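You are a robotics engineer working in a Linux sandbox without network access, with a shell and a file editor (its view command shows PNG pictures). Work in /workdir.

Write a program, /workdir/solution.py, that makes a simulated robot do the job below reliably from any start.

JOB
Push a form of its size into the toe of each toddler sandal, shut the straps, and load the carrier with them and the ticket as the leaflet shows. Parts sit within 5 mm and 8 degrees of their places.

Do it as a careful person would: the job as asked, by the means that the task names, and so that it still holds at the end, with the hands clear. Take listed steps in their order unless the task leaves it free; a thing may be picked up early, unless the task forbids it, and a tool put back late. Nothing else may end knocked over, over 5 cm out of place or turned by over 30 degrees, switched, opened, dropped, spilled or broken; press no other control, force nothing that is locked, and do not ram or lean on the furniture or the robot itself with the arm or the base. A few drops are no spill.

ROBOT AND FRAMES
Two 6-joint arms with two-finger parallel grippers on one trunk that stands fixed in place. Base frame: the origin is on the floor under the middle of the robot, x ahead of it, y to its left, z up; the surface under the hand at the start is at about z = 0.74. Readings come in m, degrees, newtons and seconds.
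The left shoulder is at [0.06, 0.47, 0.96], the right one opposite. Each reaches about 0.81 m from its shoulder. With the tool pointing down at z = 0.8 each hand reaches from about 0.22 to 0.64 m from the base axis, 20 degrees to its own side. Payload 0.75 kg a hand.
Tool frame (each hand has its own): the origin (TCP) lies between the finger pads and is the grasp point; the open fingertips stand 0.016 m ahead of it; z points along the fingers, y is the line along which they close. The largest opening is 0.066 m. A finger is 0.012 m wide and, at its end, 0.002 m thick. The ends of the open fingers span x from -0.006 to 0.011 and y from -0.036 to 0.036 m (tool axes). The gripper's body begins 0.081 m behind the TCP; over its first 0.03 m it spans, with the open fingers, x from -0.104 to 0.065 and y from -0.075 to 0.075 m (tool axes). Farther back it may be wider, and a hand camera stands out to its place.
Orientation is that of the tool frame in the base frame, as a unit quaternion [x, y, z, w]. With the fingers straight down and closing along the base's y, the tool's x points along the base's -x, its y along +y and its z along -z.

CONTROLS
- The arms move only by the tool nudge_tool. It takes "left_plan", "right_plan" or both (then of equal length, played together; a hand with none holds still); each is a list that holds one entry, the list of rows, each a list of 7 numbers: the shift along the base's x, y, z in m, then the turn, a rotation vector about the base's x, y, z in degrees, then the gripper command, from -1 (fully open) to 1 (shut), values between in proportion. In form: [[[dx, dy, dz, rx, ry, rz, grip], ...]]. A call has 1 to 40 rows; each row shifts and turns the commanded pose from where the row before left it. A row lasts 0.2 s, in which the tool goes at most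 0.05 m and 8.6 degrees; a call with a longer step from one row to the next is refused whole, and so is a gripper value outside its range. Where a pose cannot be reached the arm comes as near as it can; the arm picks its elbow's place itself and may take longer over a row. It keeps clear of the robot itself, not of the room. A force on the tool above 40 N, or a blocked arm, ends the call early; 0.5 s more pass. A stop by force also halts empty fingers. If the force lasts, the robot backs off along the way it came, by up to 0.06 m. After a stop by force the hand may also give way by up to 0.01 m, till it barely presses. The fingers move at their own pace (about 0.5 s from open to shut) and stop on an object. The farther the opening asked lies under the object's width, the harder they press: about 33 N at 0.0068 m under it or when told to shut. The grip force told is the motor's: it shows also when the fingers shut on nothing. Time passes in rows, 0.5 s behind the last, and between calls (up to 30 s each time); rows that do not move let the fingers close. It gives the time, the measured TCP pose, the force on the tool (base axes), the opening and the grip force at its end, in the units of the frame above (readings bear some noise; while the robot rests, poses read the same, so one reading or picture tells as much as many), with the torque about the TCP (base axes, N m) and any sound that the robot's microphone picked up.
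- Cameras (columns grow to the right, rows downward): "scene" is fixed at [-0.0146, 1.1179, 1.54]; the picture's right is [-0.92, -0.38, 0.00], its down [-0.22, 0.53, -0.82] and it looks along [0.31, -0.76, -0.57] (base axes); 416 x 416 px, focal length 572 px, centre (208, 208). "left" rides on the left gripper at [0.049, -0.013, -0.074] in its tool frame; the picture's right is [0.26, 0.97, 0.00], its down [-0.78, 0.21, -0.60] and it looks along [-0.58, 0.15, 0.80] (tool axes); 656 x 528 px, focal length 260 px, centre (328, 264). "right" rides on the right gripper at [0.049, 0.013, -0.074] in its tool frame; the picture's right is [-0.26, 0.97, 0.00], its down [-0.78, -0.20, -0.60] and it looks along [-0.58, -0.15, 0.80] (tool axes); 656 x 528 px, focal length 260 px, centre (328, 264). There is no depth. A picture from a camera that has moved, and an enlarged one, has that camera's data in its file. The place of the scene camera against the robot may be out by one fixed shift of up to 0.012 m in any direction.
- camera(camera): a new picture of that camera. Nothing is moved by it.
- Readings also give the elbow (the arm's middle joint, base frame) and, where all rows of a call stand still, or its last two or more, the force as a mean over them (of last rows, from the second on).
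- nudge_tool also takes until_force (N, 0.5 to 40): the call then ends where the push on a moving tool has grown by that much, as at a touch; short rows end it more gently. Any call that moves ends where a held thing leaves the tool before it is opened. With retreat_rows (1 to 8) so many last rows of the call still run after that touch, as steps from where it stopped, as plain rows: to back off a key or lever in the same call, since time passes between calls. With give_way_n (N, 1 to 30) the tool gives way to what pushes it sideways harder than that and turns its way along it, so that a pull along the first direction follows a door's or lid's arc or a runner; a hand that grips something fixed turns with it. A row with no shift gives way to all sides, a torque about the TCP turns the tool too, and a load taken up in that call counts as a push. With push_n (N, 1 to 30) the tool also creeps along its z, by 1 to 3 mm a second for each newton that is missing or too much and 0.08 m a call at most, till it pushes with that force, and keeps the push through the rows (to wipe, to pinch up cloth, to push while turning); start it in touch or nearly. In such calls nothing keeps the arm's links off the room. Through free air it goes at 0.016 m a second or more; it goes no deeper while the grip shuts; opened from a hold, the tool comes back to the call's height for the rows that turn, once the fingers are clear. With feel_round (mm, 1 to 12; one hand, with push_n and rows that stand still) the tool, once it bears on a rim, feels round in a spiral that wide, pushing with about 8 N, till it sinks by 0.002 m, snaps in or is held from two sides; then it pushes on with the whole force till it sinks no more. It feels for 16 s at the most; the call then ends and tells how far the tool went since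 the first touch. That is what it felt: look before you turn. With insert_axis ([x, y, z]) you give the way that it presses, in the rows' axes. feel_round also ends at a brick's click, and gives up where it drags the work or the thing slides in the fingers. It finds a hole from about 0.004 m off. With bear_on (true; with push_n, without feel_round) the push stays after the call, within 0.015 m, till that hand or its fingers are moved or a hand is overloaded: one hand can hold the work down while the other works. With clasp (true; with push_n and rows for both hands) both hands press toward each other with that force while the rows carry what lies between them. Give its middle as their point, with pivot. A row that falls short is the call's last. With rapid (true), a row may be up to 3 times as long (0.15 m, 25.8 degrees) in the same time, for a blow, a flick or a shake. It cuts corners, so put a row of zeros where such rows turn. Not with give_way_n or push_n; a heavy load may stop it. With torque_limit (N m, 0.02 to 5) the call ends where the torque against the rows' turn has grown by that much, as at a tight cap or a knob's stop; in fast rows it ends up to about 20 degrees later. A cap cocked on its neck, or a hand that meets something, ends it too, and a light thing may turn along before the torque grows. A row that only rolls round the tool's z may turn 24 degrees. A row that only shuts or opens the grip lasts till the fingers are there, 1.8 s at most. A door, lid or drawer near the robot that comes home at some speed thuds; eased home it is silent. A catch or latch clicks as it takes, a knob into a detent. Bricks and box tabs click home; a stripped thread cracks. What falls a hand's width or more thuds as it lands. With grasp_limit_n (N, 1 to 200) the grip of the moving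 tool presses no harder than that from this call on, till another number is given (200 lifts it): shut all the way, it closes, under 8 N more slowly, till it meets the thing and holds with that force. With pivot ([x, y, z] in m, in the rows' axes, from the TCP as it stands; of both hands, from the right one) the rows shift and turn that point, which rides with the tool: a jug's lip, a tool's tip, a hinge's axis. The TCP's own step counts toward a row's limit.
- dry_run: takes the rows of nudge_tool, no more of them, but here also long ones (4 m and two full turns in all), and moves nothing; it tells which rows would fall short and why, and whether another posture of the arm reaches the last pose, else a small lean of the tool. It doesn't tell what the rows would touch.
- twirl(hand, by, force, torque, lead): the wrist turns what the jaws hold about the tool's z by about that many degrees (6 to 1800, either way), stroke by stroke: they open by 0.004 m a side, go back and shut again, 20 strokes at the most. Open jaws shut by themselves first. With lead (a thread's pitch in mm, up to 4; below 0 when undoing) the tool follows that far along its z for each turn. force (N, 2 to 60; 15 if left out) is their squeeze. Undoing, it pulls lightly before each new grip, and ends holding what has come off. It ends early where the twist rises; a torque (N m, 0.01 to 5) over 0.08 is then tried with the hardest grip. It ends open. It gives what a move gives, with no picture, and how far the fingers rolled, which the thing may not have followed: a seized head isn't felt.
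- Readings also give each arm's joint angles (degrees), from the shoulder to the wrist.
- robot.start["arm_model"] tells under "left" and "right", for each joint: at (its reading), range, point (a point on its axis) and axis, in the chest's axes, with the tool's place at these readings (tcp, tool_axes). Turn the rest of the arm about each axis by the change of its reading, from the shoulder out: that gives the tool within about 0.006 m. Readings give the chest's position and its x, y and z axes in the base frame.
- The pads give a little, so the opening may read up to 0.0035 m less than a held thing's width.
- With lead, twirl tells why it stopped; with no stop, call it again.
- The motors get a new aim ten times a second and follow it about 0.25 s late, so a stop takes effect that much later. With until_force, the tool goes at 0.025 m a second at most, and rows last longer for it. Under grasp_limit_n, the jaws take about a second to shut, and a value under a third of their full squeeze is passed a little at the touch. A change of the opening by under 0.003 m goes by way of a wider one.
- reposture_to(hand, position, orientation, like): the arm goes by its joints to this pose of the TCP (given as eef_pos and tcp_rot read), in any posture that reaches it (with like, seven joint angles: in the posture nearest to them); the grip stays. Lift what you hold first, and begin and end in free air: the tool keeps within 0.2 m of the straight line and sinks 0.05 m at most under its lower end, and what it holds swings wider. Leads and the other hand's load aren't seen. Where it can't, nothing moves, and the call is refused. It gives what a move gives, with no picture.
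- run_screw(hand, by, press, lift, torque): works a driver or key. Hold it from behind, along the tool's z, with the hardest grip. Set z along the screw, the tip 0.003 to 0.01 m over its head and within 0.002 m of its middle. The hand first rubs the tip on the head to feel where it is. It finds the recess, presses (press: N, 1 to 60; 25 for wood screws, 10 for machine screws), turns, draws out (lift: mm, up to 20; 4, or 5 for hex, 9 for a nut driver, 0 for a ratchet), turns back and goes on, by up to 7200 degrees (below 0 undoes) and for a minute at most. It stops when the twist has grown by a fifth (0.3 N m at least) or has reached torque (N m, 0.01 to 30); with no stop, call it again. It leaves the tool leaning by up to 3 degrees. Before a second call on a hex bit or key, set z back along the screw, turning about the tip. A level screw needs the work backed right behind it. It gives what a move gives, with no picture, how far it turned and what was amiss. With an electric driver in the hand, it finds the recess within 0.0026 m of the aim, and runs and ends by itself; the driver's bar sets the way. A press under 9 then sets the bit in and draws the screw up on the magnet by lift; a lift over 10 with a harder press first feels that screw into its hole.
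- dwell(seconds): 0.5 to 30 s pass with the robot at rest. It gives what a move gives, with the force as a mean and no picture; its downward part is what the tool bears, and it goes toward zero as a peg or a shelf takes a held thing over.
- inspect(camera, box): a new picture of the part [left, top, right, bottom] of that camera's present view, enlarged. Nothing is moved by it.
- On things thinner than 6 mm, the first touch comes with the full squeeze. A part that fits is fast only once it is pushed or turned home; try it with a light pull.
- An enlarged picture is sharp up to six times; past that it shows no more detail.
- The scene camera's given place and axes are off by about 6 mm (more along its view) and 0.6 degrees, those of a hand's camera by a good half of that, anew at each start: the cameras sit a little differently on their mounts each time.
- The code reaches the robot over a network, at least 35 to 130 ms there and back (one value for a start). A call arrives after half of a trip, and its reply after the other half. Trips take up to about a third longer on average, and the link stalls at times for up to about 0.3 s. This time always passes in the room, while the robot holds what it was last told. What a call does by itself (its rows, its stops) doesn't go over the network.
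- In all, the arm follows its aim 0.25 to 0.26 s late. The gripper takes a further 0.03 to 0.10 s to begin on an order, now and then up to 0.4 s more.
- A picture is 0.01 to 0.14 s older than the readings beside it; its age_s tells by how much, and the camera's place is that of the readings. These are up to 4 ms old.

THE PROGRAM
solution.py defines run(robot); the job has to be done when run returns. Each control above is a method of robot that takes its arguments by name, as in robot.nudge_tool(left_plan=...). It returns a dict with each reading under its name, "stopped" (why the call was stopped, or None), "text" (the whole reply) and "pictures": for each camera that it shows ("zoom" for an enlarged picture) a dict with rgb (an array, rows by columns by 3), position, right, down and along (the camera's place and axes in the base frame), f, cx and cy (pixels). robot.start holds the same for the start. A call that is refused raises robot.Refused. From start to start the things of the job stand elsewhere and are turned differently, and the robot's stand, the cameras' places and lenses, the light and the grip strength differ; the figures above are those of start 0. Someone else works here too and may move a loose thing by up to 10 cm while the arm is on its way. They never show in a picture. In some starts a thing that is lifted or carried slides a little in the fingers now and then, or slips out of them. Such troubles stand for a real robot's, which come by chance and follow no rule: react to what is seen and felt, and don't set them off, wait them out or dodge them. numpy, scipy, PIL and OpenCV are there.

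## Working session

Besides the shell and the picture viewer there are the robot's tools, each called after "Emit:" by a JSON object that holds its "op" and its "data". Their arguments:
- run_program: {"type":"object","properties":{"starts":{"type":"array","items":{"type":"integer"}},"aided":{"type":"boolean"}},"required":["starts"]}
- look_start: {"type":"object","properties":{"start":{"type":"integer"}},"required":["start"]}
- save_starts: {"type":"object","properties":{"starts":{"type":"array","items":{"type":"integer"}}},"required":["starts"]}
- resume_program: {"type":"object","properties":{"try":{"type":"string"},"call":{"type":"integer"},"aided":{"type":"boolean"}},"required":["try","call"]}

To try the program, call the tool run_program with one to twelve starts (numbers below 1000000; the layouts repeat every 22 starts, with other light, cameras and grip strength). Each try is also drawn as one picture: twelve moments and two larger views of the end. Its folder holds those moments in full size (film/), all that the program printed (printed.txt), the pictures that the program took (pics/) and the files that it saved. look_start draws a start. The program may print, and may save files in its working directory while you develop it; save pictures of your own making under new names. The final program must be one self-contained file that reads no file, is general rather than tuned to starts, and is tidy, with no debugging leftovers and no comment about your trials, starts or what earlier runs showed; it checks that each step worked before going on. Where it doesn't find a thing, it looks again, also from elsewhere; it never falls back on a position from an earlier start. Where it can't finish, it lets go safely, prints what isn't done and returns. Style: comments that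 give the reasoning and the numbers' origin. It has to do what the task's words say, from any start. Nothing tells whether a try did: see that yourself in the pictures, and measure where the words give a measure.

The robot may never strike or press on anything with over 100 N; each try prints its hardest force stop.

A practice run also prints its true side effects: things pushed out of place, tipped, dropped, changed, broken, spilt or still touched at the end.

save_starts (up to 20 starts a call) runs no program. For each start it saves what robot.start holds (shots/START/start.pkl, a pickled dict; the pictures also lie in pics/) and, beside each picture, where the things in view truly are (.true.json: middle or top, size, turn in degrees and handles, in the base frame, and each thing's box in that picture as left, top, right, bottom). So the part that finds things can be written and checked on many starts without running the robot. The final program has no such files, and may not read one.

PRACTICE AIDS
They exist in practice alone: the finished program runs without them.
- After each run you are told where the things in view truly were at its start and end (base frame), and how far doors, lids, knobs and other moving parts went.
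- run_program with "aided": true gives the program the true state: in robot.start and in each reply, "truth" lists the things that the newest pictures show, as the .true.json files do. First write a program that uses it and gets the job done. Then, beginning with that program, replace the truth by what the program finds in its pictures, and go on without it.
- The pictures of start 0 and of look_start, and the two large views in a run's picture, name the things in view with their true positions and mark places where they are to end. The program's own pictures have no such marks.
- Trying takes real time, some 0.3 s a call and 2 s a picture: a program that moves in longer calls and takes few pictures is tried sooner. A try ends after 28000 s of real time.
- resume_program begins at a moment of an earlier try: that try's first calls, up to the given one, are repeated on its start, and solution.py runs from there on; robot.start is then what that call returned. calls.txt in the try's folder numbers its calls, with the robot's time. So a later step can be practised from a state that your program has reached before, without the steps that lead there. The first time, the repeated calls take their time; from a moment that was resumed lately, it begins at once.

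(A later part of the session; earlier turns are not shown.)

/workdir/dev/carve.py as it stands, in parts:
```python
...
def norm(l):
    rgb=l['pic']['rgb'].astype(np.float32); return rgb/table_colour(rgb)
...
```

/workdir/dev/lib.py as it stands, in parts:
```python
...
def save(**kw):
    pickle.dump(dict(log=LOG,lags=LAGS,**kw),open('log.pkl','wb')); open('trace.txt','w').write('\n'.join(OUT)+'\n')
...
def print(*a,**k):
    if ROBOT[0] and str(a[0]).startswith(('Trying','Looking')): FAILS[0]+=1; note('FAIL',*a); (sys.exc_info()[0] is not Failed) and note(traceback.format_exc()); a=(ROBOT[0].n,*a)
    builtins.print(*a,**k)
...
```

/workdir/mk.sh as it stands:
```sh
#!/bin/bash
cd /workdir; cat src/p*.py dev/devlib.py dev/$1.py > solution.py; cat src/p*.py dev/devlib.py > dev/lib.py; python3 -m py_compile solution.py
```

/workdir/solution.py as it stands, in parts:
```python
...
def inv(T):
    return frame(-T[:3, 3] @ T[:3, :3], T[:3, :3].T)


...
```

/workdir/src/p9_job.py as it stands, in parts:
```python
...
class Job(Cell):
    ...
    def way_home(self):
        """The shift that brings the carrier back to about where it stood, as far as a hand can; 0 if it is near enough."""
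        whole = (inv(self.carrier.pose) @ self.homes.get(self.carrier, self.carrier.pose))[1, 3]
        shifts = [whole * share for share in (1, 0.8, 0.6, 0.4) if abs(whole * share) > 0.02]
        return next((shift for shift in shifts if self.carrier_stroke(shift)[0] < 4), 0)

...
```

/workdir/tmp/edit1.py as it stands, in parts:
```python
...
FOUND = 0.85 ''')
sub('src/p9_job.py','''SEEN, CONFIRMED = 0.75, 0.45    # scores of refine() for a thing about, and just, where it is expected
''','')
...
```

```bash
cd /workdir && python3 - <<'E'
import sys; sys.path.insert(0,'dev'); from ed import *
sub('src/p9_job.py','''        whole = (inv(self.carrier.pose) @ self.homes.get(self.carrier, self.carrier.pose))[1, 3]
''','''        whole = (inv(self.carrier.pose) @ self.homes[self.carrier])[1, 3] if self.carrier in self.homes else 0
''')
E
cat src/p*.py > solution.py; python3 -m py_compile solution.py; cp -r src tmp/src_062; tail -12 solution.py
cat > dev/ev.py <<'E'
# ev.py < text of a run_program reply : measures the true end state
import sys,re,numpy as np
txt=open(sys.argv[1]).read()
for m in re.finditer(r'start (\d+):.*?truly, at the end \(base frame, m\): ([^\n]*)',txt,re.S):
    T=[(n.strip(),np.array(eval(p))*1e3,float(a)) for n,p,a in re.findall(r'([a-z ]+) middle (\[[^\]]*\]), turned (?:to )?(-?[\d.]+)',m[2])]
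    def rel(a,b):
        t=np.radians(b[2]+90); d=a[1]-b[1]; return np.array([d[0]*np.cos(t)+d[1]*np.sin(t),-d[0]*np.sin(t)+d[1]*np.cos(t),d[2],(a[2]-b[2]+180)%360-180])
    C=next(t for t in T if t[0]=='sandal carrier'); out=[]
    for name,pk in [('pink left',(-19,157.5,24)),('pink right',(-19,45.5,24)),('yellow left',(-26.5,-58,21)),('yellow right',(-26.5,-158.5,21))]:
        S=next(t for t in T if t[0]==name+' toddler sandal'); s=rel(S,C)-(*pk,0); big='pink' in name; mi=1 if 'left' in name else -1
        F=[t for t in T if 'toe form' in t[0] and np.linalg.norm(t[1]-S[1])<60]
        f=(rel(F[0],S)-(47*(1 if big else .895),0,1,0))*(1,mi,1,mi) if F else None
        out.append('%s S%s F%s'%(name,s.round().astype(int),None if f is None else f.round(1)))
    K=[t for t in T if t[0]=='lot ticket']; print(m[1],*out,'T',K and (rel(K[0],C)-(90.1,-108.1,36,0)).round(),sep='\n   ')
E
```

```text
                   if sandal.stuffed and np.any(np.abs(sandal.form_errors) > ALLOWED[[0, 0, 1]])]
        print(f"Not done: {'; '.join(undone)}." if undone else "The carrier is loaded.")


def run(robot):
    job = Job(robot)
    try:
        job.begin()
        job.work()
    except TROUBLES as failure:
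        print(f"Giving up: {failure}.")
    job.finish()
```

Emit:
{"op": "run_program", "data": {"starts": [200,201,202,203,204,205,206,207,208,210]}}

```text
start 200: the program ran to its end; ended at 2366 s after 798 calls; force stops 0; side effects: none; picture: runs/062_start200/film.png
truly, at the start (base frame, m): sandal carrier middle [0.542, -0.053, 0.754], turned -85.0 degrees; pink left toddler sandal middle [0.431, -0.451, 0.77], turned 155.0 degrees; large toe form middle [0.343, 0.112, 0.757], turned -10.0 degrees; pink right toddler sandal middle [0.492, 0.367, 0.77], turned 19.0 degrees; large toe form middle [0.32, -0.16, 0.757], turned -83.0 degrees; yellow left toddler sandal middle [0.573, -0.482, 0.767], turned 169.0 degrees; small toe form middle [0.316, -0.049, 0.756], turned 147.0 degrees; yellow right toddler sandal middle [0.337, 0.32, 0.767], turned -171.0 degrees; small toe form middle [0.324, -0.27, 0.756], turned 150.0 degrees; lot ticket middle [0.676, -0.394, 0.785], turned -66.0 degrees; pink left toddler sandal strap middle [0.367, -0.438, 0.797], turned to 95.1 degrees (shut 0.0, open 125.0); yellow left toddler sandal strap middle [0.515, -0.485, 0.791], turned to 95.1 degrees (shut 0.0, open 125.0); yellow right toddler sandal strap middle [0.395, 0.316, 0.79], turned to 95.1 degrees (shut 0.0, open 125.0); ticket stand middle [0.676, -0.394, 0.752], turned -66.0 degrees; pink right toddler sandal strap middle [0.428, 0.361, 0.796], turned to 95.1 degrees (shut 0.0, open 125.0)
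truly, at the end (base frame, m): sandal carrier middle [0.55, -0.101, 0.754], turned -85.0 degrees; pink left toddler sandal middle [0.518, 0.054, 0.778], turned -85.0 degrees; large toe form middle [0.565, 0.059, 0.779], turned -87.0 degrees; pink right toddler sandal middle [0.529, -0.058, 0.778], turned -84.0 degrees; large toe form middle [0.575, -0.054, 0.779], turned -83.0 degrees; yellow left toddler sandal middle [0.529, -0.159, 0.775], turned -85.0 degrees; small toe form middle [0.621, -0.271, 0.782], turned -100.0 degrees; yellow right toddler sandal middle [0.582, -0.261, 0.779], turned -102.0 degrees; small toe form middle [0.571, -0.155, 0.775], turned -84.0 degrees; lot ticket middle [0.676, -0.394, 0.785], turned -66.0 degrees
truly, parts that move: pink left toddler sandal strap turns from 0 (shut) to 125 (open) degrees: 95.1 at the start, -0 to 96.5 on the way, -0 at the end; yellow left toddler sandal strap turns from 0 (shut) to 125 (open) degrees: 95.1 at the start, -0 to 98.5 on the way, -0 at the end; yellow right toddler sandal strap turns from 0 (shut) to 125 (open) degrees: 95.1 at the start, -0 to 96.1 on the way, -0 at the end; pink right toddler sandal strap turns from 0 (shut) to 125 (open) degrees: 95.1 at the start, -0 to 95.6 on the way, -0 at the end
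Trying to push the form home in the sandal 21 R: something is in the way of the right hand.
Trying to push the form home in the sandal 21 R: something is in the way of the right hand.
Trying to push the form home in the sandal 21 R: something is in the way of the right hand.
Trying to push the form home in the sandal 21 R: the sandal 21 R is not where it was.
Trying to push the form home in the sandal 21 R: the sandal 21 R is not where it was.
Trying to push the form home in the sandal 21 R: the sandal 21 R is not where it was.
Trying to push the form home in the sandal 21 R: something is in the way of the right hand.
Trying to push the form home in the sandal 21 R: the sandal 21 R is not where it was.
Trying to push the form home in the sandal 21 R: the sandal 21 R is not where it was.
Trying to push the form home in the sandal 21 R: the sandal 21 R is not where it was.
Not done: push the form home in the sandal 21 R; put the ticket into its holder; push the carrier back; check the load.

start 201: the program ran to its end; ended at 2210 s after 730 calls; force stops 0; side effects: none; picture: runs/062_start201/film.png
truly, at the start (base frame, m): sandal carrier middle [0.525, 0.01, 0.754], turned 93.0 degrees; pink left toddler sandal middle [0.432, -0.472, 0.77], turned -176.0 degrees; large toe form middle [0.308, 0.138, 0.757], turned -2.0 degrees; pink right toddler sandal middle [0.573, 0.38, 0.77], turned 162.0 degrees; large toe form middle [0.338, -0.156, 0.757], turned 137.0 degrees; yellow left toddler sandal middle [0.579, -0.378, 0.767], turned 0.0 degrees; small toe form middle [0.346, 0.009, 0.756], turned -51.0 degrees; yellow right toddler sandal middle [0.352, 0.333, 0.767], turned -102.0 degrees; small toe form middle [0.42, -0.294,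 0.756], turned 173.0 degrees; lot ticket middle [0.667, -0.333, 0.785], turned -85.0 degrees; pink left toddler sandal strap middle [0.37, -0.491, 0.797], turned to 95.1 degrees (shut 0.0, open 125.0); yellow left toddler sandal strap middle [0.636, -0.364, 0.791], turned to 95.0 degrees (shut 0.0, open 125.0); yellow right toddler sandal strap middle [0.377, 0.385, 0.79], turned to 95.1 degrees (shut 0.0, open 125.0); ticket stand middle [0.667, -0.333, 0.752], turned -85.0 degrees
truly, at the end (base frame, m): sandal carrier middle [0.525, 0.009, 0.754], turned 93.0 degrees; pink left toddler sandal middle [0.555, -0.148, 0.778], turned 93.0 degrees; large toe form middle [0.498, -0.042, 0.779], turned 96.0 degrees; pink right toddler sandal middle [0.545, -0.038, 0.778], turned 93.0 degrees; large toe form middle [0.511, -0.146, 0.779], turned 90.0 degrees; yellow left toddler sandal middle [0.548, 0.066, 0.775], turned 93.0 degrees; small toe form middle [0.509, 0.065, 0.775], turned 85.0 degrees; yellow right toddler sandal middle [0.54, 0.169, 0.775], turned 95.0 degrees; small toe form middle [0.499, 0.165, 0.775], turned 93.0 degrees; lot ticket middle [0.429, 0.111, 0.79], turned -87.0 degrees
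truly, parts that move: pink left toddler sandal strap turns from 0 (shut) to 125 (open) degrees: 95.1 at the start, -0 to 120.4 on the way, -0 at the end; yellow left toddler sandal strap turns from 0 (shut) to 125 (open) degrees: 95 at the start, -0 to 118.7 on the way, -0 at the end; yellow right toddler sandal strap turns from 0 (shut) to 125 (open) degrees: 95.1 at the start, -0 to 98.2 on the way, -0 at the end; pink right toddler sandal strap turns from 0 (shut) to 125 (open) degrees: 95.1 at the start, -0 to 95.7 on the way, -0 at the end
Trying to put a form into the sandal 24 L: the form 24 is not where it was.
Trying to put a form into the sandal 24 R: the form 24 lies badly in the fingers.
The carrier is loaded.

start 202: the program ran to its end; ended at 2466 s after 799 calls; force stops 0; side effects: none; picture: runs/062_start202/film.png
truly, at the start (base frame, m): sandal carrier middle [0.584, 0.013, 0.754], turned -98.0 degrees; pink left toddler sandal middle [0.424, -0.365, 0.77], turned -9.0 degrees; large toe form middle [0.389, 0.192, 0.757], turned 19.0 degrees; pink right toddler sandal middle [0.668, 0.358, 0.77], turned 152.0 degrees; large toe form middle [0.358, -0.082, 0.757], turned 40.0 degrees; yellow left toddler sandal middle [0.618, -0.413, 0.767], turned -164.0 degrees; small toe form middle [0.352, 0.091, 0.756], turned 176.0 degrees; yellow right toddler sandal middle [0.465, 0.413, 0.767], turned -15.0 degrees; small toe form middle [0.384, -0.194, 0.756], turned -100.0 degrees; lot ticket middle [0.782, -0.31, 0.785], turned -62.0 degrees; pink left toddler sandal strap middle [0.489, -0.36, 0.797], turned to 95.1 degrees (shut 0.0, open 125.0)
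truly, at the end (base frame, m): sandal carrier middle [0.558, 0.017, 0.754], turned -101.0 degrees; pink left toddler sandal middle [0.573, 0.177, 0.778], turned -103.0 degrees; large toe form middle [0.596, 0.057, 0.779], turned -100.0 degrees; pink right toddler sandal middle [0.55, 0.065, 0.778], turned -101.0 degrees; large toe form middle [0.617, 0.168, 0.779], turned -97.0 degrees; yellow left toddler sandal middle [0.522, -0.035, 0.775], turned -99.0 degrees; small toe form middle [0.543, -0.141, 0.775], turned -99.0 degrees; yellow right toddler sandal middle [0.502, -0.133, 0.775], turned -102.0 degrees; small toe form middle [0.563, -0.042, 0.775], turned -98.0 degrees; lot ticket middle [0.625, -0.106, 0.79], turned -101.0 degrees
truly, parts that move: pink left toddler sandal strap turns from 0 (shut) to 125 (open) degrees: 95.1 at the start, -0 to 106.8 on the way, -0 at the end; yellow right toddler sandal strap turns from 0 (shut) to 125 (open) degrees: 95.1 at the start, -0 to 96.3 on the way, -0 at the end; yellow left toddler sandal strap turns from 0 (shut) to 125 (open) degrees: 95.1 at the start, -0 to 104.8 on the way, -0 at the end; pink right toddler sandal strap turns from 0 (shut) to 125 (open) degrees: 95.1 at the start, -0 to 97.4 on the way, -0 at the end
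Trying to put a form into the sandal 24 L: the form 24 is not where it was.
The carrier is loaded.

start 203: the program ran to its end; ended at 1891 s after 637 calls; force stops 0; side effects: none; picture: runs/062_start203/film.png
truly, at the start (base frame, m): sandal carrier middle [0.584, 0.02, 0.754], turned -97.0 degrees; pink left toddler sandal middle [0.416, -0.379, 0.77], turned 7.0 degrees; large toe form middle [0.318, 0.185, 0.757], turned -48.0 degrees; pink right toddler sandal middle [0.635, 0.368, 0.77], turned 139.0 degrees; large toe form middle [0.386, -0.069, 0.757], turned 34.0 degrees; yellow left toddler sandal middle [0.661, -0.445, 0.767], turned -115.0 degrees; small toe form middle [0.365, 0.062, 0.756], turned 133.0 degrees; yellow right toddler sandal middle [0.441, 0.355, 0.767], turned -136.0 degrees; small toe form middle [0.368, -0.215, 0.756], turned -143.0 degrees; lot ticket middle [0.575, -0.313, 0.785], turned -121.0 degrees; pink left toddler sandal strap middle [0.477, -0.356, 0.797], turned to 95.1 degrees (shut 0.0, open 125.0); ticket stand middle [0.575, -0.313, 0.752], turned -121.0 degrees
truly, at the end (base frame, m): sandal carrier middle [0.563, 0.005, 0.754], turned -95.0 degrees; pink left toddler sandal middle [0.559, 0.163, 0.778], turned -94.0 degrees; large toe form middle [0.597, 0.049, 0.779], turned -92.0 degrees; pink right toddler sandal middle [0.55, 0.052, 0.778], turned -96.0 degrees; large toe form middle [0.606, 0.159, 0.779], turned -97.0 degrees; yellow left toddler sandal middle [0.534, -0.052, 0.775], turned -93.0 degrees; small toe form middle [0.576, -0.054, 0.775], turned -97.0 degrees; yellow right toddler sandal middle [0.526, -0.151, 0.775], turned -96.0 degrees; small toe form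 middle [0.568, -0.157, 0.775], turned -92.0 degrees; lot ticket middle [0.646, -0.11, 0.791], turned -95.0 degrees
truly, parts that move: pink left toddler sandal strap turns from 0 (shut) to 125 (open) degrees: 95.1 at the start, -0 to 96.4 on the way, -0 at the end; yellow right toddler sandal strap turns from 0 (shut) to 125 (open) degrees: 95.1 at the start, -0 to 98.1 on the way, -0 at the end; pink right toddler sandal strap turns from 0 (shut) to 125 (open) degrees: 95.1 at the start, -0 to 96.5 on the way, -0 at the end; yellow left toddler sandal strap turns from 0 (shut) to 125 (open) degrees: 95.1 at the start, -0 to 96.5 on the way, -0 at the end
The carrier is loaded.

start 204: the program ran to its end; ended at 1817 s after 626 calls; force stops 0; side effects: none; picture: runs/062_start204/film.png
truly, at the start (base frame, m): sandal carrier middle [0.531, -0.095, 0.754], turned -88.0 degrees; pink left toddler sandal middle [0.321, -0.478, 0.77], turned 19.0 degrees; large toe form middle [0.337, 0.14, 0.757], turned 180.0 degrees; pink right toddler sandal middle [0.577, 0.229, 0.77], turned -84.0 degrees; large toe form middle [0.327, -0.126, 0.757], turned 30.0 degrees; yellow left toddler sandal middle [0.509, -0.411, 0.767], turned 8.0 degrees; small toe form middle [0.327, 0.007, 0.756], turned 102.0 degrees; yellow right toddler sandal middle [0.376, 0.281, 0.767], turned -28.0 degrees; small toe form middle [0.349, -0.291, 0.756], turned -139.0 degrees; lot ticket middle [0.616, -0.46, 0.785], turned -54.0 degrees; pink left toddler sandal strap middle [0.376, -0.442, 0.797], turned to 95.1 degrees (shut 0.0, open 125.0); yellow right toddler sandal strap middle [0.333, 0.32, 0.79], turned to 95.1 degrees (shut 0.0, open 125.0);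 yellow left toddler sandal strap middle [0.563, -0.389, 0.791], turned to 95.1 degrees (shut 0.0, open 125.0); pink right toddler sandal strap middle [0.585, 0.294, 0.796], turned to 95.1 degrees (shut 0.0, open 125.0); ticket stand middle [0.616, -0.46, 0.752], turned -54.0 degrees
truly, at the end (base frame, m): sandal carrier middle [0.533, -0.095, 0.754], turned -87.0 degrees; pink left toddler sandal middle [0.509, 0.061, 0.778], turned -87.0 degrees; large toe form middle [0.56, -0.047, 0.779], turned -83.0 degrees; pink right toddler sandal middle [0.513, -0.05, 0.778], turned -88.0 degrees; large toe form middle [0.555, 0.064, 0.779], turned -89.0 degrees; yellow left toddler sandal middle [0.511, -0.152, 0.775], turned -89.0 degrees; small toe form middle [0.557, -0.252, 0.775], turned -86.0 degrees; yellow right toddler sandal middle [0.515, -0.254, 0.775], turned -88.0 degrees; small toe form middle [0.553, -0.151, 0.775], turned -88.0 degrees; lot ticket middle [0.631, -0.199, 0.79], turned -87.0 degrees; yellow right toddler sandal strap middle [0.528, -0.255, 0.79], turned to -0.0 degrees (shut 0.0, open 125.0)
truly, parts that move: pink left toddler sandal strap turns from 0 (shut) to 125 (open) degrees: 95.1 at the start, -0 to 96.4 on the way, -0 at the end; yellow right toddler sandal strap turns from 0 (shut) to 125 (open) degrees: 95.1 at the start, -0 to 98.2 on the way, -0 at the end; yellow left toddler sandal strap turns from 0 (shut) to 125 (open) degrees: 95.1 at the start, -0 to 96.2 on the way, -0 at the end; pink right toddler sandal strap turns from 0 (shut) to 125 (open) degrees: 95.1 at the start, -0 to 96.2 on the way, -0 at the end
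Trying to put the ticket into its holder: the ticket stand is not where it was.
The carrier is loaded.

start 205: the program ran to its end; ended at 1860 s after 620 calls; force stops 0; side effects: none; picture: runs/062_start205/film.png
truly, at the start (base frame, m): sandal carrier middle [0.535, 0.038, 0.754], turned -96.0 degrees; pink left toddler sandal middle [0.349, -0.32, 0.77], turned 149.0 degrees; large toe form middle [0.338, 0.247, 0.757], turned -103.0 degrees; pink right toddler sandal middle [0.488, 0.417, 0.77], turned -98.0 degrees; large toe form middle [0.325, 0.03, 0.757], turned -4.0 degrees; yellow left toddler sandal middle [0.538, -0.27, 0.767], turned 116.0 degrees; small toe form middle [0.308, 0.152, 0.756], turned -121.0 degrees; yellow right toddler sandal middle [0.319, 0.426, 0.767], turned 160.0 degrees; small toe form middle [0.322, -0.092, 0.756], turned 106.0 degrees; lot ticket middle [0.699, -0.248, 0.785], turned -100.0 degrees; yellow right toddler sandal strap middle [0.367, 0.393, 0.79], turned to 95.1 degrees (shut 0.0, open 125.0); yellow left toddler sandal strap middle [0.501, -0.225, 0.791], turned to 95.1 degrees (shut 0.0, open 125.0); pink left toddler sandal strap middle [0.287, -0.301, 0.797], turned to 95.1 degrees (shut 0.0, open 125.0); pink right toddler sandal strap middle [0.511, 0.477, 0.796], turned to 95.1 degrees (shut 0.0, open 125.0)
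truly, at the end (base frame, m): sandal carrier middle [0.538, 0.035, 0.754], turned -96.0 degrees; pink left toddler sandal middle [0.536, 0.194, 0.778], turned -96.0 degrees; large toe form middle [0.572, 0.079, 0.779], turned -97.0 degrees; pink right toddler sandal middle [0.526, 0.083, 0.778], turned -96.0 degrees; yellow left toddler sandal middle [0.507, -0.019, 0.775], turned -96.0 degrees; small toe form middle [0.539, -0.124, 0.775], turned -95.0 degrees; yellow right toddler sandal middle [0.497, -0.118, 0.775], turned -97.0 degrees; small toe form middle [0.549, -0.023, 0.775], turned -98.0 degrees; lot ticket middle [0.616, -0.081, 0.79], turned -96.0 degrees
truly, parts that move: yellow right toddler sandal strap turns from 0 (shut) to 125 (open) degrees: 95.1 at the start, -0 to 96.2 on the way, -0 at the end; yellow left toddler sandal strap turns from 0 (shut) to 125 (open) degrees: 95.1 at the start, -0 to 96.3 on the way, -0 at the end; pink left toddler sandal strap turns from 0 (shut) to 125 (open) degrees: 95.1 at the start, -0 to 96.9 on the way, -0 at the end; pink right toddler sandal strap turns from 0 (shut) to 125 (open) degrees: 95.1 at the start, -0 to 95.5 on the way, -0 at the end
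Trying to put a form into the sandal 24 L: the left arm was stopped: stopped in row 4 (left hand): the held thing left the tool; the commanded pose is now the measured one.
The carrier is loaded.

start 206: the program ran to its end; ended at 1930 s after 652 calls; force stops 0; side effects: none; picture: runs/062_start206/film.png
truly, at the start (base frame, m): sandal carrier middle [0.529, 0.025, 0.754], turned -88.0 degrees; pink left toddler sandal middle [0.36, -0.358, 0.77], turned -102.0 degrees; large toe form middle [0.312, 0.182, 0.757], turned -159.0 degrees; pink right toddler sandal middle [0.604, 0.384, 0.77], turned 19.0 degrees; large toe form middle [0.344, -0.052, 0.757], turned 15.0 degrees; yellow left toddler sandal middle [0.529, -0.352, 0.767], turned 17.0 degrees; small toe form middle [0.311, 0.048, 0.756], turned 176.0 degrees; yellow right toddler sandal middle [0.408, 0.395, 0.767], turned -174.0 degrees; small toe form middle [0.359, -0.205, 0.756], turned 21.0 degrees; lot ticket middle [0.689, -0.251, 0.785], turned -125.0 degrees; pink left toddler sandal strap middle [0.362, -0.424, 0.797], turned to 95.1 degrees (shut 0.0, open 125.0); yellow left toddler sandal strap middle [0.58, -0.322, 0.791], turned to 95.0 degrees (shut 0.0, open 125.0); yellow right toddler sandal strap middle [0.466, 0.387, 0.79], turned to 95.1 degrees (shut 0.0, open 125.0); ticket stand middle [0.689, -0.251, 0.752], turned -125.0 degrees; pink right toddler sandal strap middle [0.54, 0.378, 0.796], turned to 95.1 degrees (shut 0.0, open 125.0)
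truly, at the end (base frame, m): sandal carrier middle [0.511, 0.026, 0.754], turned -87.0 degrees; pink left toddler sandal middle [0.485, 0.182, 0.778], turned -86.0 degrees; large toe form middle [0.538, 0.074, 0.779], turned -87.0 degrees; pink right toddler sandal middle [0.491, 0.07, 0.778], turned -86.0 degrees; large toe form middle [0.531, 0.186, 0.779], turned -88.0 degrees; yellow left toddler sandal middle [0.489, -0.032, 0.775], turned -86.0 degrees; small toe form middle [0.53, -0.028, 0.775], turned -87.0 degrees; yellow right toddler sandal middle [0.495, -0.133, 0.775], turned -87.0 degrees; small toe form middle [0.537, -0.129, 0.775], turned -83.0 degrees; lot ticket middle [0.604, -0.077, 0.79], turned -87.0 degrees
truly, parts that move: pink left toddler sandal strap turns from 0 (shut) to 125 (open) degrees: 95.1 at the start, -0 to 97.3 on the way, -0 at the end; yellow left toddler sandal strap turns from 0 (shut) to 125 (open) degrees: 95 at the start, -0 to 103.3 on the way, -0 at the end; yellow right toddler sandal strap turns from 0 (shut) to 125 (open) degrees: 95.1 at the start, -0 to 95.8 on the way, -0 at the end; pink right toddler sandal strap turns from 0 (shut) to 125 (open) degrees: 95.1 at the start, -0 to 95.4 on the way, -0 at the end
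The carrier is loaded.

start 207: the program ran to its end; ended at 1771 s after 593 calls; force stops 0; side effects: none; picture: runs/062_start207/film.png
truly, at the start (base frame, m): sandal carrier middle [0.556, -0.055, 0.754], turned -87.0 degrees; pink left toddler sandal middle [0.373, -0.481, 0.77], turned -42.0 degrees; large toe form middle [0.374, 0.09, 0.757], turned -148.0 degrees; pink right toddler sandal middle [0.626, 0.308, 0.77], turned -84.0 degrees; large toe form middle [0.337, -0.127, 0.757], turned -91.0 degrees; yellow left toddler sandal middle [0.571, -0.416, 0.767], turned 128.0 degrees; small toe form middle [0.315, -0.011, 0.756], turned 9.0 degrees; yellow right toddler sandal middle [0.407, 0.248, 0.767], turned -118.0 degrees; small toe form middle [0.333, -0.215, 0.756], turned -10.0 degrees; lot ticket middle [0.744, -0.322, 0.785], turned -123.0 degrees; yellow left toddler sandal strap middle [0.525, -0.38, 0.791], turned to 95.1 degrees (shut 0.0, open 125.0); pink left toddler sandal strap middle [0.43, -0.513, 0.797], turned to 95.1 degrees (shut 0.0, open 125.0); yellow right toddler sandal strap middle [0.445, 0.292, 0.79], turned to 95.1 degrees (shut 0.0, open 125.0)
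truly, at the end (base frame, m): sandal carrier middle [0.563, -0.057, 0.754], turned -86.0 degrees; pink left toddler sandal middle [0.535, 0.098, 0.778], turned -86.0 degrees; large toe form middle [0.582, 0.102, 0.779], turned -89.0 degrees; pink right toddler sandal middle [0.543, -0.011, 0.778], turned -87.0 degrees; large toe form middle [0.59, -0.009, 0.779], turned -84.0 degrees; yellow left toddler sandal middle [0.54, -0.114, 0.775], turned -87.0 degrees; small toe form middle [0.59, -0.211, 0.775], turned -83.0 degrees; yellow right toddler sandal middle [0.548, -0.216, 0.775], turned -87.0 degrees; small toe form middle [0.58, -0.116, 0.775], turned -86.0 degrees; lot ticket middle [0.659, -0.159, 0.79], turned -86.0 degrees
truly, parts that move: yellow left toddler sandal strap turns from 0 (shut) to 125 (open) degrees: 95.1 at the start, -0 to 125 on the way, -0 at the end; pink left toddler sandal strap turns from 0 (shut) to 125 (open) degrees: 95.1 at the start, -0 to 99 on the way, -0 at the end; yellow right toddler sandal strap turns from 0 (shut) to 125 (open) degrees: 95.1 at the start, -0 to 96.5 on the way, -0 at the end; pink right toddler sandal strap turns from 0 (shut) to 125 (open) degrees: 95.1 at the start, -0 to 96.3 on the way, -0 at the end
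Trying to put a form into the sandal 21 R: the right arm was stopped: stopped in row 24 (right hand): the held thing left the tool; the commanded pose is now the measured one.
The carrier is loaded.

start 208: the program ran to its end; ended at 1775 s after 608 calls; force stops 0; side effects: none; picture: runs/062_start208/film.png
truly, at the start (base frame, m): sandal carrier middle [0.511, 0.13, 0.754], turned -90.0 degrees; pink left toddler sandal middle [0.38, -0.233, 0.77], turned -31.0 degrees; large toe form middle [0.345, 0.327, 0.757], turned 169.0 degrees; pink right toddler sandal middle [0.538, 0.462, 0.77], turned 79.0 degrees; large toe form middle [0.308, 0.059, 0.757], turned 0.0 degrees; yellow left toddler sandal middle [0.526, -0.249, 0.767], turned 6.0 degrees; small toe form middle [0.326, 0.166, 0.756], turned -53.0 degrees; yellow right toddler sandal middle [0.324, 0.512, 0.767], turned -121.0 degrees; small toe form middle [0.289, -0.05, 0.756], turned 23.0 degrees; lot ticket middle [0.649, -0.228, 0.785], turned -109.0 degrees; pink right toddler sandal strap middle [0.511, 0.403, 0.796], turned to 95.1 degrees (shut 0.0, open 125.0); yellow right toddler sandal strap middle [0.365, 0.554, 0.79], turned to 95.1 degrees (shut 0.0, open 125.0); pink left toddler sandal strap middle [0.442, -0.252, 0.797], turned to 95.1 degrees (shut 0.0, open 125.0); yellow left toddler sandal strap middle [0.581, -0.229, 0.791], turned to 95.1 degrees (shut 0.0, open 125.0); ticket stand middle [0.649, -0.228, 0.752], turned -109.0 degrees
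truly, at the end (base frame, m): sandal carrier middle [0.513, 0.129, 0.754], turned -91.0 degrees; pink left toddler sandal middle [0.498, 0.286, 0.778], turned -90.0 degrees; large toe form middle [0.543, 0.175, 0.779], turned -87.0 degrees; pink right toddler sandal middle [0.497, 0.175, 0.778], turned -91.0 degrees; yellow left toddler sandal middle [0.487, 0.072, 0.775], turned -90.0 degrees; small toe form middle [0.528, -0.03, 0.775], turned -89.0 degrees; yellow right toddler sandal middle [0.486, -0.031, 0.775], turned -90.0 degrees; small toe form middle [0.529, 0.071, 0.775], turned -89.0 degrees; lot ticket middle [0.602, 0.02, 0.79], turned -91.0 degrees; pink left toddler sandal strap middle [0.513, 0.289, 0.795], turned to -0.0 degrees (shut 0.0, open 125.0)
truly, parts that move: pink right toddler sandal strap turns from 0 (shut) to 125 (open) degrees: 95.1 at the start, -0 to 95.8 on the way, -0 at the end; yellow right toddler sandal strap turns from 0 (shut) to 125 (open) degrees: 95.1 at the start, -0 to 98.2 on the way, -0 at the end; pink left toddler sandal strap turns from 0 (shut) to 125 (open) degrees: 95.1 at the start, -0 to 97.4 on the way, -0 at the end; yellow left toddler sandal strap turns from 0 (shut) to 125 (open) degrees: 95.1 at the start, -0 to 97 on the way, -0 at the end
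The carrier is loaded.

start 210: the program ran to its end; ended at 1899 s after 657 calls; force stops 0; side effects: none; picture: runs/062_start210/film.png
truly, at the start (base frame, m): sandal carrier middle [0.564, 0.116, 0.754], turned -83.0 degrees; pink left toddler sandal middle [0.461, -0.386, 0.77], turned -11.0 degrees; large toe form middle [0.361, 0.292, 0.757], turned -51.0 degrees; pink right toddler sandal middle [0.609, 0.451, 0.77], turned 150.0 degrees; large toe form middle [0.563, -0.168, 0.757], turned -103.0 degrees; yellow left toddler sandal middle [0.602, -0.329, 0.767], turned 5.0 degrees; small toe form middle [0.372, 0.031, 0.756], turned -164.0 degrees; yellow right toddler sandal middle [0.387, 0.469, 0.767], turned 2.0 degrees; small toe form middle [0.425, -0.183, 0.756], turned -6.0 degrees; lot ticket middle [0.727, -0.188, 0.785], turned -122.0 degrees; yellow right toddler sandal strap middle [0.33, 0.481, 0.79], turned to 95.1 degrees (shut 0.0, open 125.0); pink right toddler sandal strap middle [0.656, 0.406, 0.796], turned to 95.1 degrees (shut 0.0, open 125.0); pink left toddler sandal strap middle [0.526, -0.383, 0.797], turned to 95.1 degrees (shut 0.0, open 125.0); leaflet middle [0.841, 0.17, 0.873], turned -84.0 degrees; yellow left toddler sandal strap middle [0.657, -0.31, 0.791], turned to 95.1 degrees (shut 0.0, open 125.0)
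truly, at the end (base frame, m): sandal carrier middle [0.548, 0.086, 0.754], turned -79.0 degrees; pink left toddler sandal middle [0.502, 0.238, 0.778], turned -79.0 degrees; large toe form middle [0.548, 0.248, 0.779], turned -83.0 degrees; pink right toddler sandal middle [0.522, 0.128, 0.778], turned -79.0 degrees; large toe form middle [0.568, 0.139, 0.779], turned -81.0 degrees; yellow left toddler sandal middle [0.534, 0.026, 0.775], turned -79.0 degrees; small toe form middle [0.574, 0.035, 0.775], turned -81.0 degrees; yellow right toddler sandal middle [0.553, -0.073, 0.775], turned -81.0 degrees; small toe form middle [0.593, -0.066, 0.775], turned -78.0 degrees; lot ticket middle [0.656, -0.004, 0.79], turned -79.0 degrees; pink left toddler sandal strap middle [0.517, 0.243, 0.795], turned to -0.0 degrees (shut 0.0, open 125.0)
truly, parts that move: yellow right toddler sandal strap turns from 0 (shut) to 125 (open) degrees: 95.1 at the start, -0 to 95.9 on the way, -0 at the end; pink right toddler sandal strap turns from 0 (shut) to 125 (open) degrees: 95.1 at the start, -0 to 95.7 on the way, -0 at the end; pink left toddler sandal strap turns from 0 (shut) to 125 (open) degrees: 95.1 at the start, -0 to 97.4 on the way, -0 at the end; yellow left toddler sandal strap turns from 0 (shut) to 125 (open) degrees: 95.1 at the start, -0 to 96.1 on the way, -0 at the end
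Trying to put the ticket into its holder: no hand can bring the ticket to its holder.
The carrier is loaded.
```

```bash
cd /workdir && ls runs/062_start200 runs/062_start200/film | head -40; cat runs/062_start201/printed.txt | cut -c1-200; cat > dev/ev.py <<'E'
# ev.py FILE : lines "start | carrier | 4 sandals (24L 24R 21L 21R) | forms | ticket", each x y yaw (mm, deg)
import sys,numpy as np
def rel(a,b):
    t=np.radians(b[2]+90); d=a[:2]-b[:2]; return np.array([d[0]*np.cos(t)+d[1]*np.sin(t),-d[0]*np.sin(t)+d[1]*np.cos(t),(a[2]-b[2]+180)%360-180])
ALL=[]
for l in open(sys.argv[1]):
    n,C,S,F,K=l.split('|'); C,S,F,K=[np.array(x.split(),float).reshape(-1,3) for x in (C,S,F,K)]; out=[]; worst=0
    for s,pk,sc,mi in zip(S,[(-19,157.5),(-19,45.5),(-26.5,-58),(-26.5,-158.5)],(1,1,.895,.895),(1,-1,1,-1)):
        e=rel(s,C[0])-(*pk,0); f=[f for f in F if np.linalg.norm(f[:2]-s[:2])<60]
        f=(rel(f[0],s)-(46.5*sc,0,0))*(1,mi,mi) if f else np.full(3,np.nan); ALL.append(f)
        bad=np.hypot(*e[:2])>5 or abs(e[2])>8 or np.hypot(*f[:2])>5 or abs(f[2])>8
        out.append('S %.0f/%.0f F %.1f %.1f %.0f%s'%(np.hypot(*e[:2]),e[2],*f,' BAD'*bool(bad)))
    k=rel(K[0],C[0])-(90.1,-108.1,0); print(n,' | '.join(out),'| T %.0f/%.0f'%(np.hypot(*k[:2]),(k[2]+90)%180-90))
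print('form mean',np.nanmean(ALL,0).round(1),'sd',np.nanstd(ALL,0).round(1))
E
cat > tmp/e062.txt <<'E'
200|550 -101 -85|518 54 -85 529 -58 -84 529 -159 -85 582 -261 -102|565 59 -87 575 -54 -83 621 -271 -100 571 -155 -84|676 -394 -66
201|525 9 93|555 -148 93 545 -38 93 548 66 93 540 169 95|498 -42 96 511 -146 90 509 65 85 499 165 93|429 111 -87
202|558 17 -101|573 177 -103 550 65 -101 522 -35 -99 502 -133 -102|596 57 -100 617 168 -97 543 -141 -99 563 -42 -98|625 -106 -101
203|563 5 -95|559 163 -94 550 52 -96 534 -52 -93 526 -151 -96|597 49 -92 606 159 -97 576 -54 -97 568 -157 -92|646 -110 -95
204|533 -95 -87|509 61 -87 513 -50 -88 511 -152 -89 515 -254 -88|560 -47 -83 555 64 -89 557 -252 -86 553 -151 -88|631 -199 -87
205|538 35 -96|536 194 -96 526 83 -96 507 -19 -96 497 -118 -97|572 79 -97 539 -124 -95 549 -23 -98|616 -81 -96
206|511 26 -87|485 182 -86 491 70 -86 489 -32 -86 495 -133 -87|538 74 -87 531 186 -88 530 -28 -87 537 -129 -83|604 -77 -87
207|563 -57 -86|535 98 -86 543 -11 -87 540 -114 -87 548 -216 -87|582 102 -89 590 -9 -84 590 -211 -83 580 -116 -86|659 -159 -86
208|513 129 -91|498 286 -90 497 175 -91 487 72 -90 486 -31 -90|543 175 -87 528 -30 -89 529 71 -89|602 20 -91
210|548 86 -79|502 238 -79 522 128 -79 534 26 -79 553 -73 -81|548 248 -83 568 139 -81 574 35 -81 593 -66 -78|656 -4 -79
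E
python3 dev/ev.py tmp/e062.txt
```

```text
runs/062_start200:
calls.txt
film
film.png
pics
printed.txt
solution.py

runs/062_start200/film:
00_0s.png
01_69s.png
02_122s.png
03_223s.png
04_348s.png
05_550s.png
06_771s.png
07_1075s.png
08_1348s.png
09_1661s.png
10_1950s.png
11_2366s.png
Trying to put a form into the sandal 24 L: the form 24 is not where it was.
Trying to put a form into the sandal 24 R: the form 24 lies badly in the fingers.
The carrier is loaded.
200 S 1/0 F 0.8 0.9 -2 | S 2/1 F -0.3 0.8 -1 | S 2/0 F 0.6 0.3 1 | S 45/-17 F -1.4 1.7 -2 BAD | T 195/19
201 S 3/0 F -2.7 -4.3 -3 BAD | S 3/0 F 0.6 -1.5 -3 | S 2/0 F -2.6 -1.0 -8 | S 3/2 F -0.4 -0.4 2 | T 1/0
202 S 4/-2 F -1.6 1.1 6 | S 2/0 F 0.2 -0.9 -1 | S 1/2 F -0.0 -0.5 1 | S 1/-1 F 0.1 -0.7 -3 | T 1/0
203 S 1/1 F 0.7 -0.7 -3 | S 2/-1 F 0.6 -1.9 -4 | S 3/2 F 0.4 0.2 -4 | S 3/-1 F 0.8 1.6 -4 | T 3/0
204 S 3/0 F -0.4 0.6 -2 | S 1/-1 F 0.6 -1.4 -5 | S 3/-2 F 0.4 0.3 1 | S 1/-1 F 0.4 -0.5 -2 | T 2/0
205 S 1/0 F nan nan nan | S 2/0 F -0.3 -0.8 1 | S 2/0 F 0.6 0.4 -2 | S 3/-1 F 0.8 0.8 -2 | T 1/0
206 S 1/1 F -0.3 0.8 -2 | S 1/1 F 0.7 -0.7 1 | S 2/1 F -0.4 1.1 -1 | S 2/0 F 0.5 -1.8 -4 | T 3/0
207 S 2/0 F 0.7 0.7 -3 | S 3/-1 F 0.5 0.5 -3 | S 3/-1 F -1.8 -4.1 1 | S 1/-1 F 0.6 -2.8 -4 | T 1/0
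208 S 1/1 F nan nan nan | S 2/0 F -0.5 -0.8 -4 | S 2/1 F 0.4 -1.0 1 | S 3/1 F 0.4 -1.0 -1 | T 1/0
210 S 3/0 F 0.6 1.0 -4 | S 2/0 F 0.8 -2.0 2 | S 2/0 F -0.6 1.2 -2 | S 2/-2 F -1.0 -0.7 -3 | T 2/0
form mean [-0.1 -0.4 -1.7] sd [0.9 1.4 2.5]
```

View /workdir/runs/062_start200/film.png

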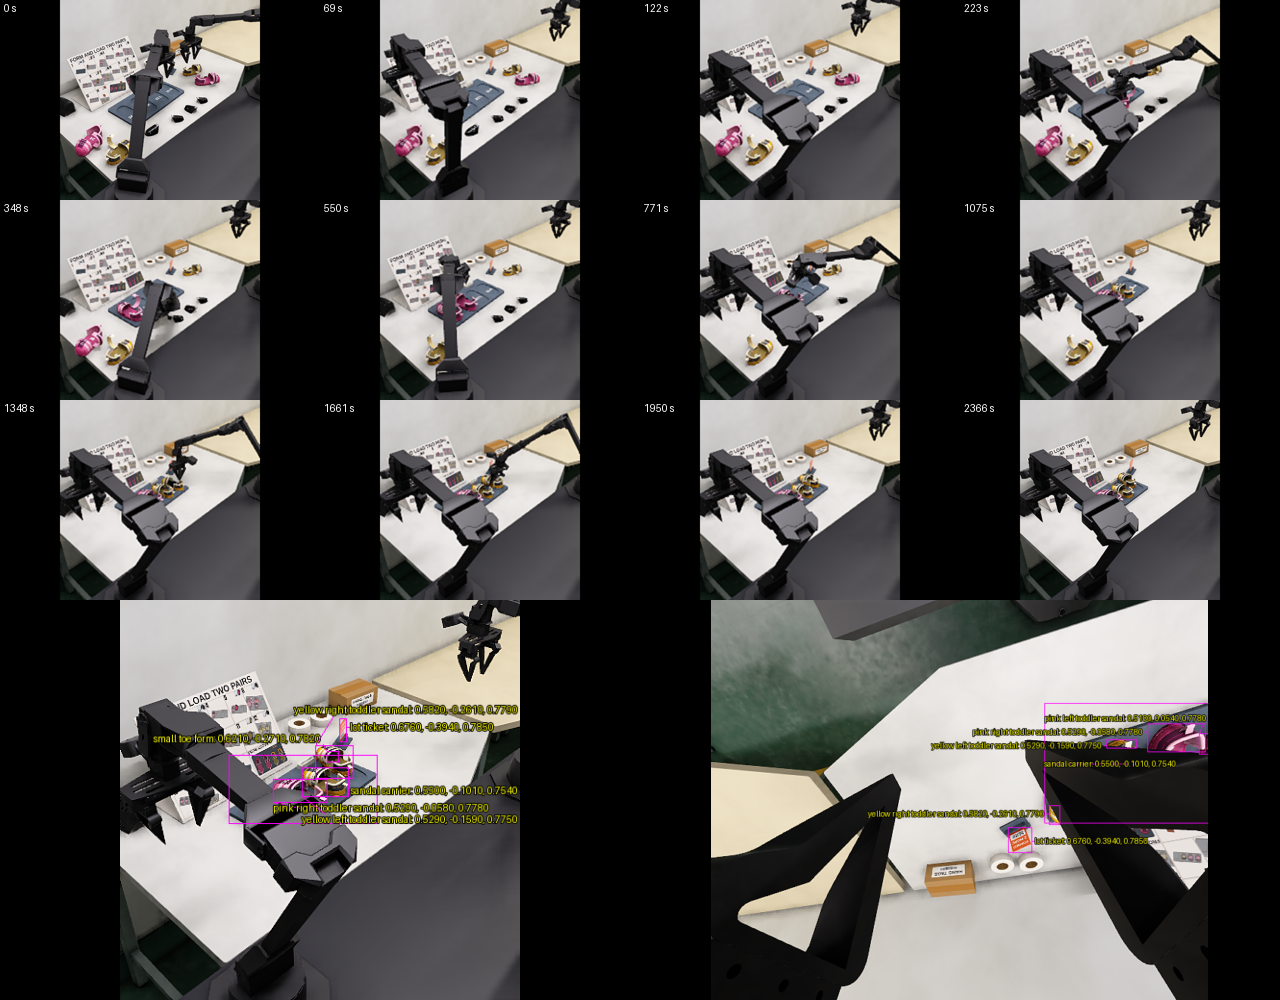

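```bash
cd /workdir && head -c 600 runs/062_start200/calls.txt; echo ...; sed -n 470,560p runs/062_start200/calls.txt | cut -c1-130; ls runs/062_start200/pics | grep png | tr '\n' ' ' | tail -c 1500
```

```text
1 1.2 s nudge_tool
2 9.8 s nudge_tool
3 12.7 s nudge_tool
4 13.9 s nudge_tool
5 20.5 s nudge_tool
6 29.0 s nudge_tool
7 31.6 s nudge_tool
8 31.6 s camera
9 35.7 s nudge_tool
10 35.8 s camera
11 40.1 s nudge_tool
12 40.2 s camera
13 44.1 s nudge_tool
14 44.1 s camera
15 52.9 s nudge_tool
16 54.3 s nudge_tool
17 54.3 s camera
18 59.8 s nudge_tool
19 59.8 s camera
20 68.5 s nudge_tool
21 72.1 s nudge_tool
22 80.7 s nudge_tool
23 83.2 s nudge_tool
24 83.3 s camera
25 87.9 s nudge_tool
26 88.0 s camera
27 91.9 s nudge_tool
28 91.9 s camera
29 97.5 s nudge_tool
30 97.5 s camera
31 106.5 s nudge_tool...
470 1338.1 s inspect
471 1340.4 s nudge_tool
472 1348.0 s nudge_tool
473 1349.3 s nudge_tool
474 1356.3 s nudge_tool
475 1358.5 s nudge_tool
476 1360.0 s nudge_tool
477 1361.6 s nudge_tool
478 1366.5 s nudge_tool
479 1366.5 s inspect
480 1371.5 s nudge_tool
481 1371.5 s inspect
482 1373.5 s nudge_tool
483 1380.9 s nudge_tool
484 1382.3 s nudge_tool
485 1383.8 s nudge_tool
486 1385.4 s nudge_tool
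487 1386.5 s nudge_tool
488 1393.1 s nudge_tool
489 1393.2 s camera
490 1400.2 s nudge_tool
491 1400.2 s camera
492 1404.6 s nudge_tool
493 1404.7 s camera
494 1406.0 s nudge_tool
495 1411.2 s nudge_tool
496 1419.8 s nudge_tool
497 1423.4 s nudge_tool
498 1423.4 s camera
499 1430.4 s nudge_tool
500 1430.5 s camera
501 1434.8 s nudge_tool
502 1434.9 s camera
503 1440.2 s nudge_tool
504 1448.8 s nudge_tool
505 1453.0 s nudge_tool
506 1453.0 s camera
507 1457.0 s nudge_tool
508 1457.0 s inspect
509 1463.2 s nudge_tool
510 1463.2 s inspect
511 1465.2 s nudge_tool
512 1470.4 s nudge_tool
513 1471.8 s nudge_tool
514 1473.1 s nudge_tool
515 1474.9 s nudge_tool
516 1476.5 s nudge_tool
517 1477.6 s nudge_tool
518 1484.2 s nudge_tool
519 1484.3 s camera
520 1491.3 s nudge_tool
521 1491.3 s camera
522 1495.7 s nudge_tool
523 1495.8 s camera
524 1500.9 s nudge_tool
525 1509.5 s nudge_tool
526 1513.1 s nudge_tool
527 1513.1 s camera
528 1520.1 s nudge_tool
529 1520.2 s camera
530 1524.6 s nudge_tool
531 1524.6 s camera
532 1530.0 s nudge_tool
533 1538.6 s nudge_tool
534 1542.8 s nudge_tool
535 1542.9 s camera
536 1546.8 s nudge_tool
537 1546.9 s inspect
538 1553.1 s nudge_tool
539 1553.1 s inspect
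540 1555.1 s nudge_tool
541 1563.7 s nudge_tool
542 1564.6 s nudge_tool
543 1566.0 s nudge_tool
544 1567.0 s nudge_tool
545 1567.9 s nudge_tool
546 1569.3 s nudge_tool
547 1571.0 s nudge_tool
548 1572.6 s nudge_tool
549 1578.2 s nudge_tool
550 1578.2 s camera
551 1585.2 s nudge_tool
552 1585.3 s camera
553 1589.7 s nudge_tool
554 1589.7 s camera
555 1594.9 s nudge_tool
556 1603.5 s nudge_tool
557 1607.1 s nudge_tool
558 1607.1 s camera
559 1614.1 s nudge_tool
560 1614.2 s camera
_right.png 434_left.png 442_left.png 452_right.png 462_right.png 471_right.png 473_right.png 479_left.png 495_right.png 503_right.png 521_zoom.png 523_zoom.png 533_zoom.png 535_zoom.png 543_right.png 545_right.png 547_right.png 553_left.png 555_left.png 557_left.png 561_right.png 563_zoom.png 565_zoom.png 574_right.png 576_right.png 579_right.png 583_left.png 585_left.png 587_left.png 591_right.png 593_zoom.png 595_zoom.png 607_right.png 609_right.png 611_right.png 615_left.png 617_left.png 619_left.png 623_right.png 625_zoom.png 627_zoom.png 637_zoom.png 639_zoom.png 642_right.png 644_right.png 646_right.png 650_left.png 652_left.png 654_left.png 658_right.png 661_zoom.png 663_zoom.png 672_zoom.png 674_zoom.png 677_right.png 679_right.png 681_right.png 685_left.png 687_left.png 689_left.png 694_right.png 696_zoom.png 698_zoom.png 709_zoom.png 711_zoom.png 715_right.png 717_right.png 719_right.png 723_left.png 725_left.png 727_left.png 732_right.png 734_zoom.png 736_zoom.png 748_right.png 750_right.png 752_right.png 756_left.png 758_left.png 760_left.png 765_right.png 767_zoom.png 769_zoom.png 778_zoom.png 780_zoom.png 789_zoom.png 791_zoom.png 795_right.png 797_right.png 799_right.png 804_left.png 806_left.png 808_left.png 812_right.png 814_zoom.png 816_zoom.png 819_right.png 821_right.png 823_right.png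 827_left.png 829_left.png 831_left.png 835_right.png 838_zoom.png 840_zoom.png 843_right.png 845_right.png 847_right.png 851_left.png 853_left.png 855_left.png 859_right.png 
```

```bash
cd /workdir && cat > dev/mz.py <<'E'
import sys,glob
from PIL import Image,ImageDraw
run,cols,w=sys.argv[1],int(sys.argv[2]),int(sys.argv[3]); ids=sys.argv[4:]; h=w*528//656
W=Image.new('RGB',(cols*w,-(-len(ids)//cols)*h))
for i,k in enumerate(ids):
    m=Image.open(glob.glob(f'/workdir/runs/{run}/pics/{int(k):03d}_*.png')[0]).convert('RGB').resize((w,h)); ImageDraw.Draw(m).text((3,3),k,fill=(255,0,0)); W.paste(m,(i%cols*w,i//cols*h))
W.save('/workdir/tmp/m.png')
E
python3 dev/mz.py 062_start200 4 380 495 503 521 523 533 535 563 565 593 595 625 627 637 639 661 663; ./mk.sh e12
```

```text
(no output)
```

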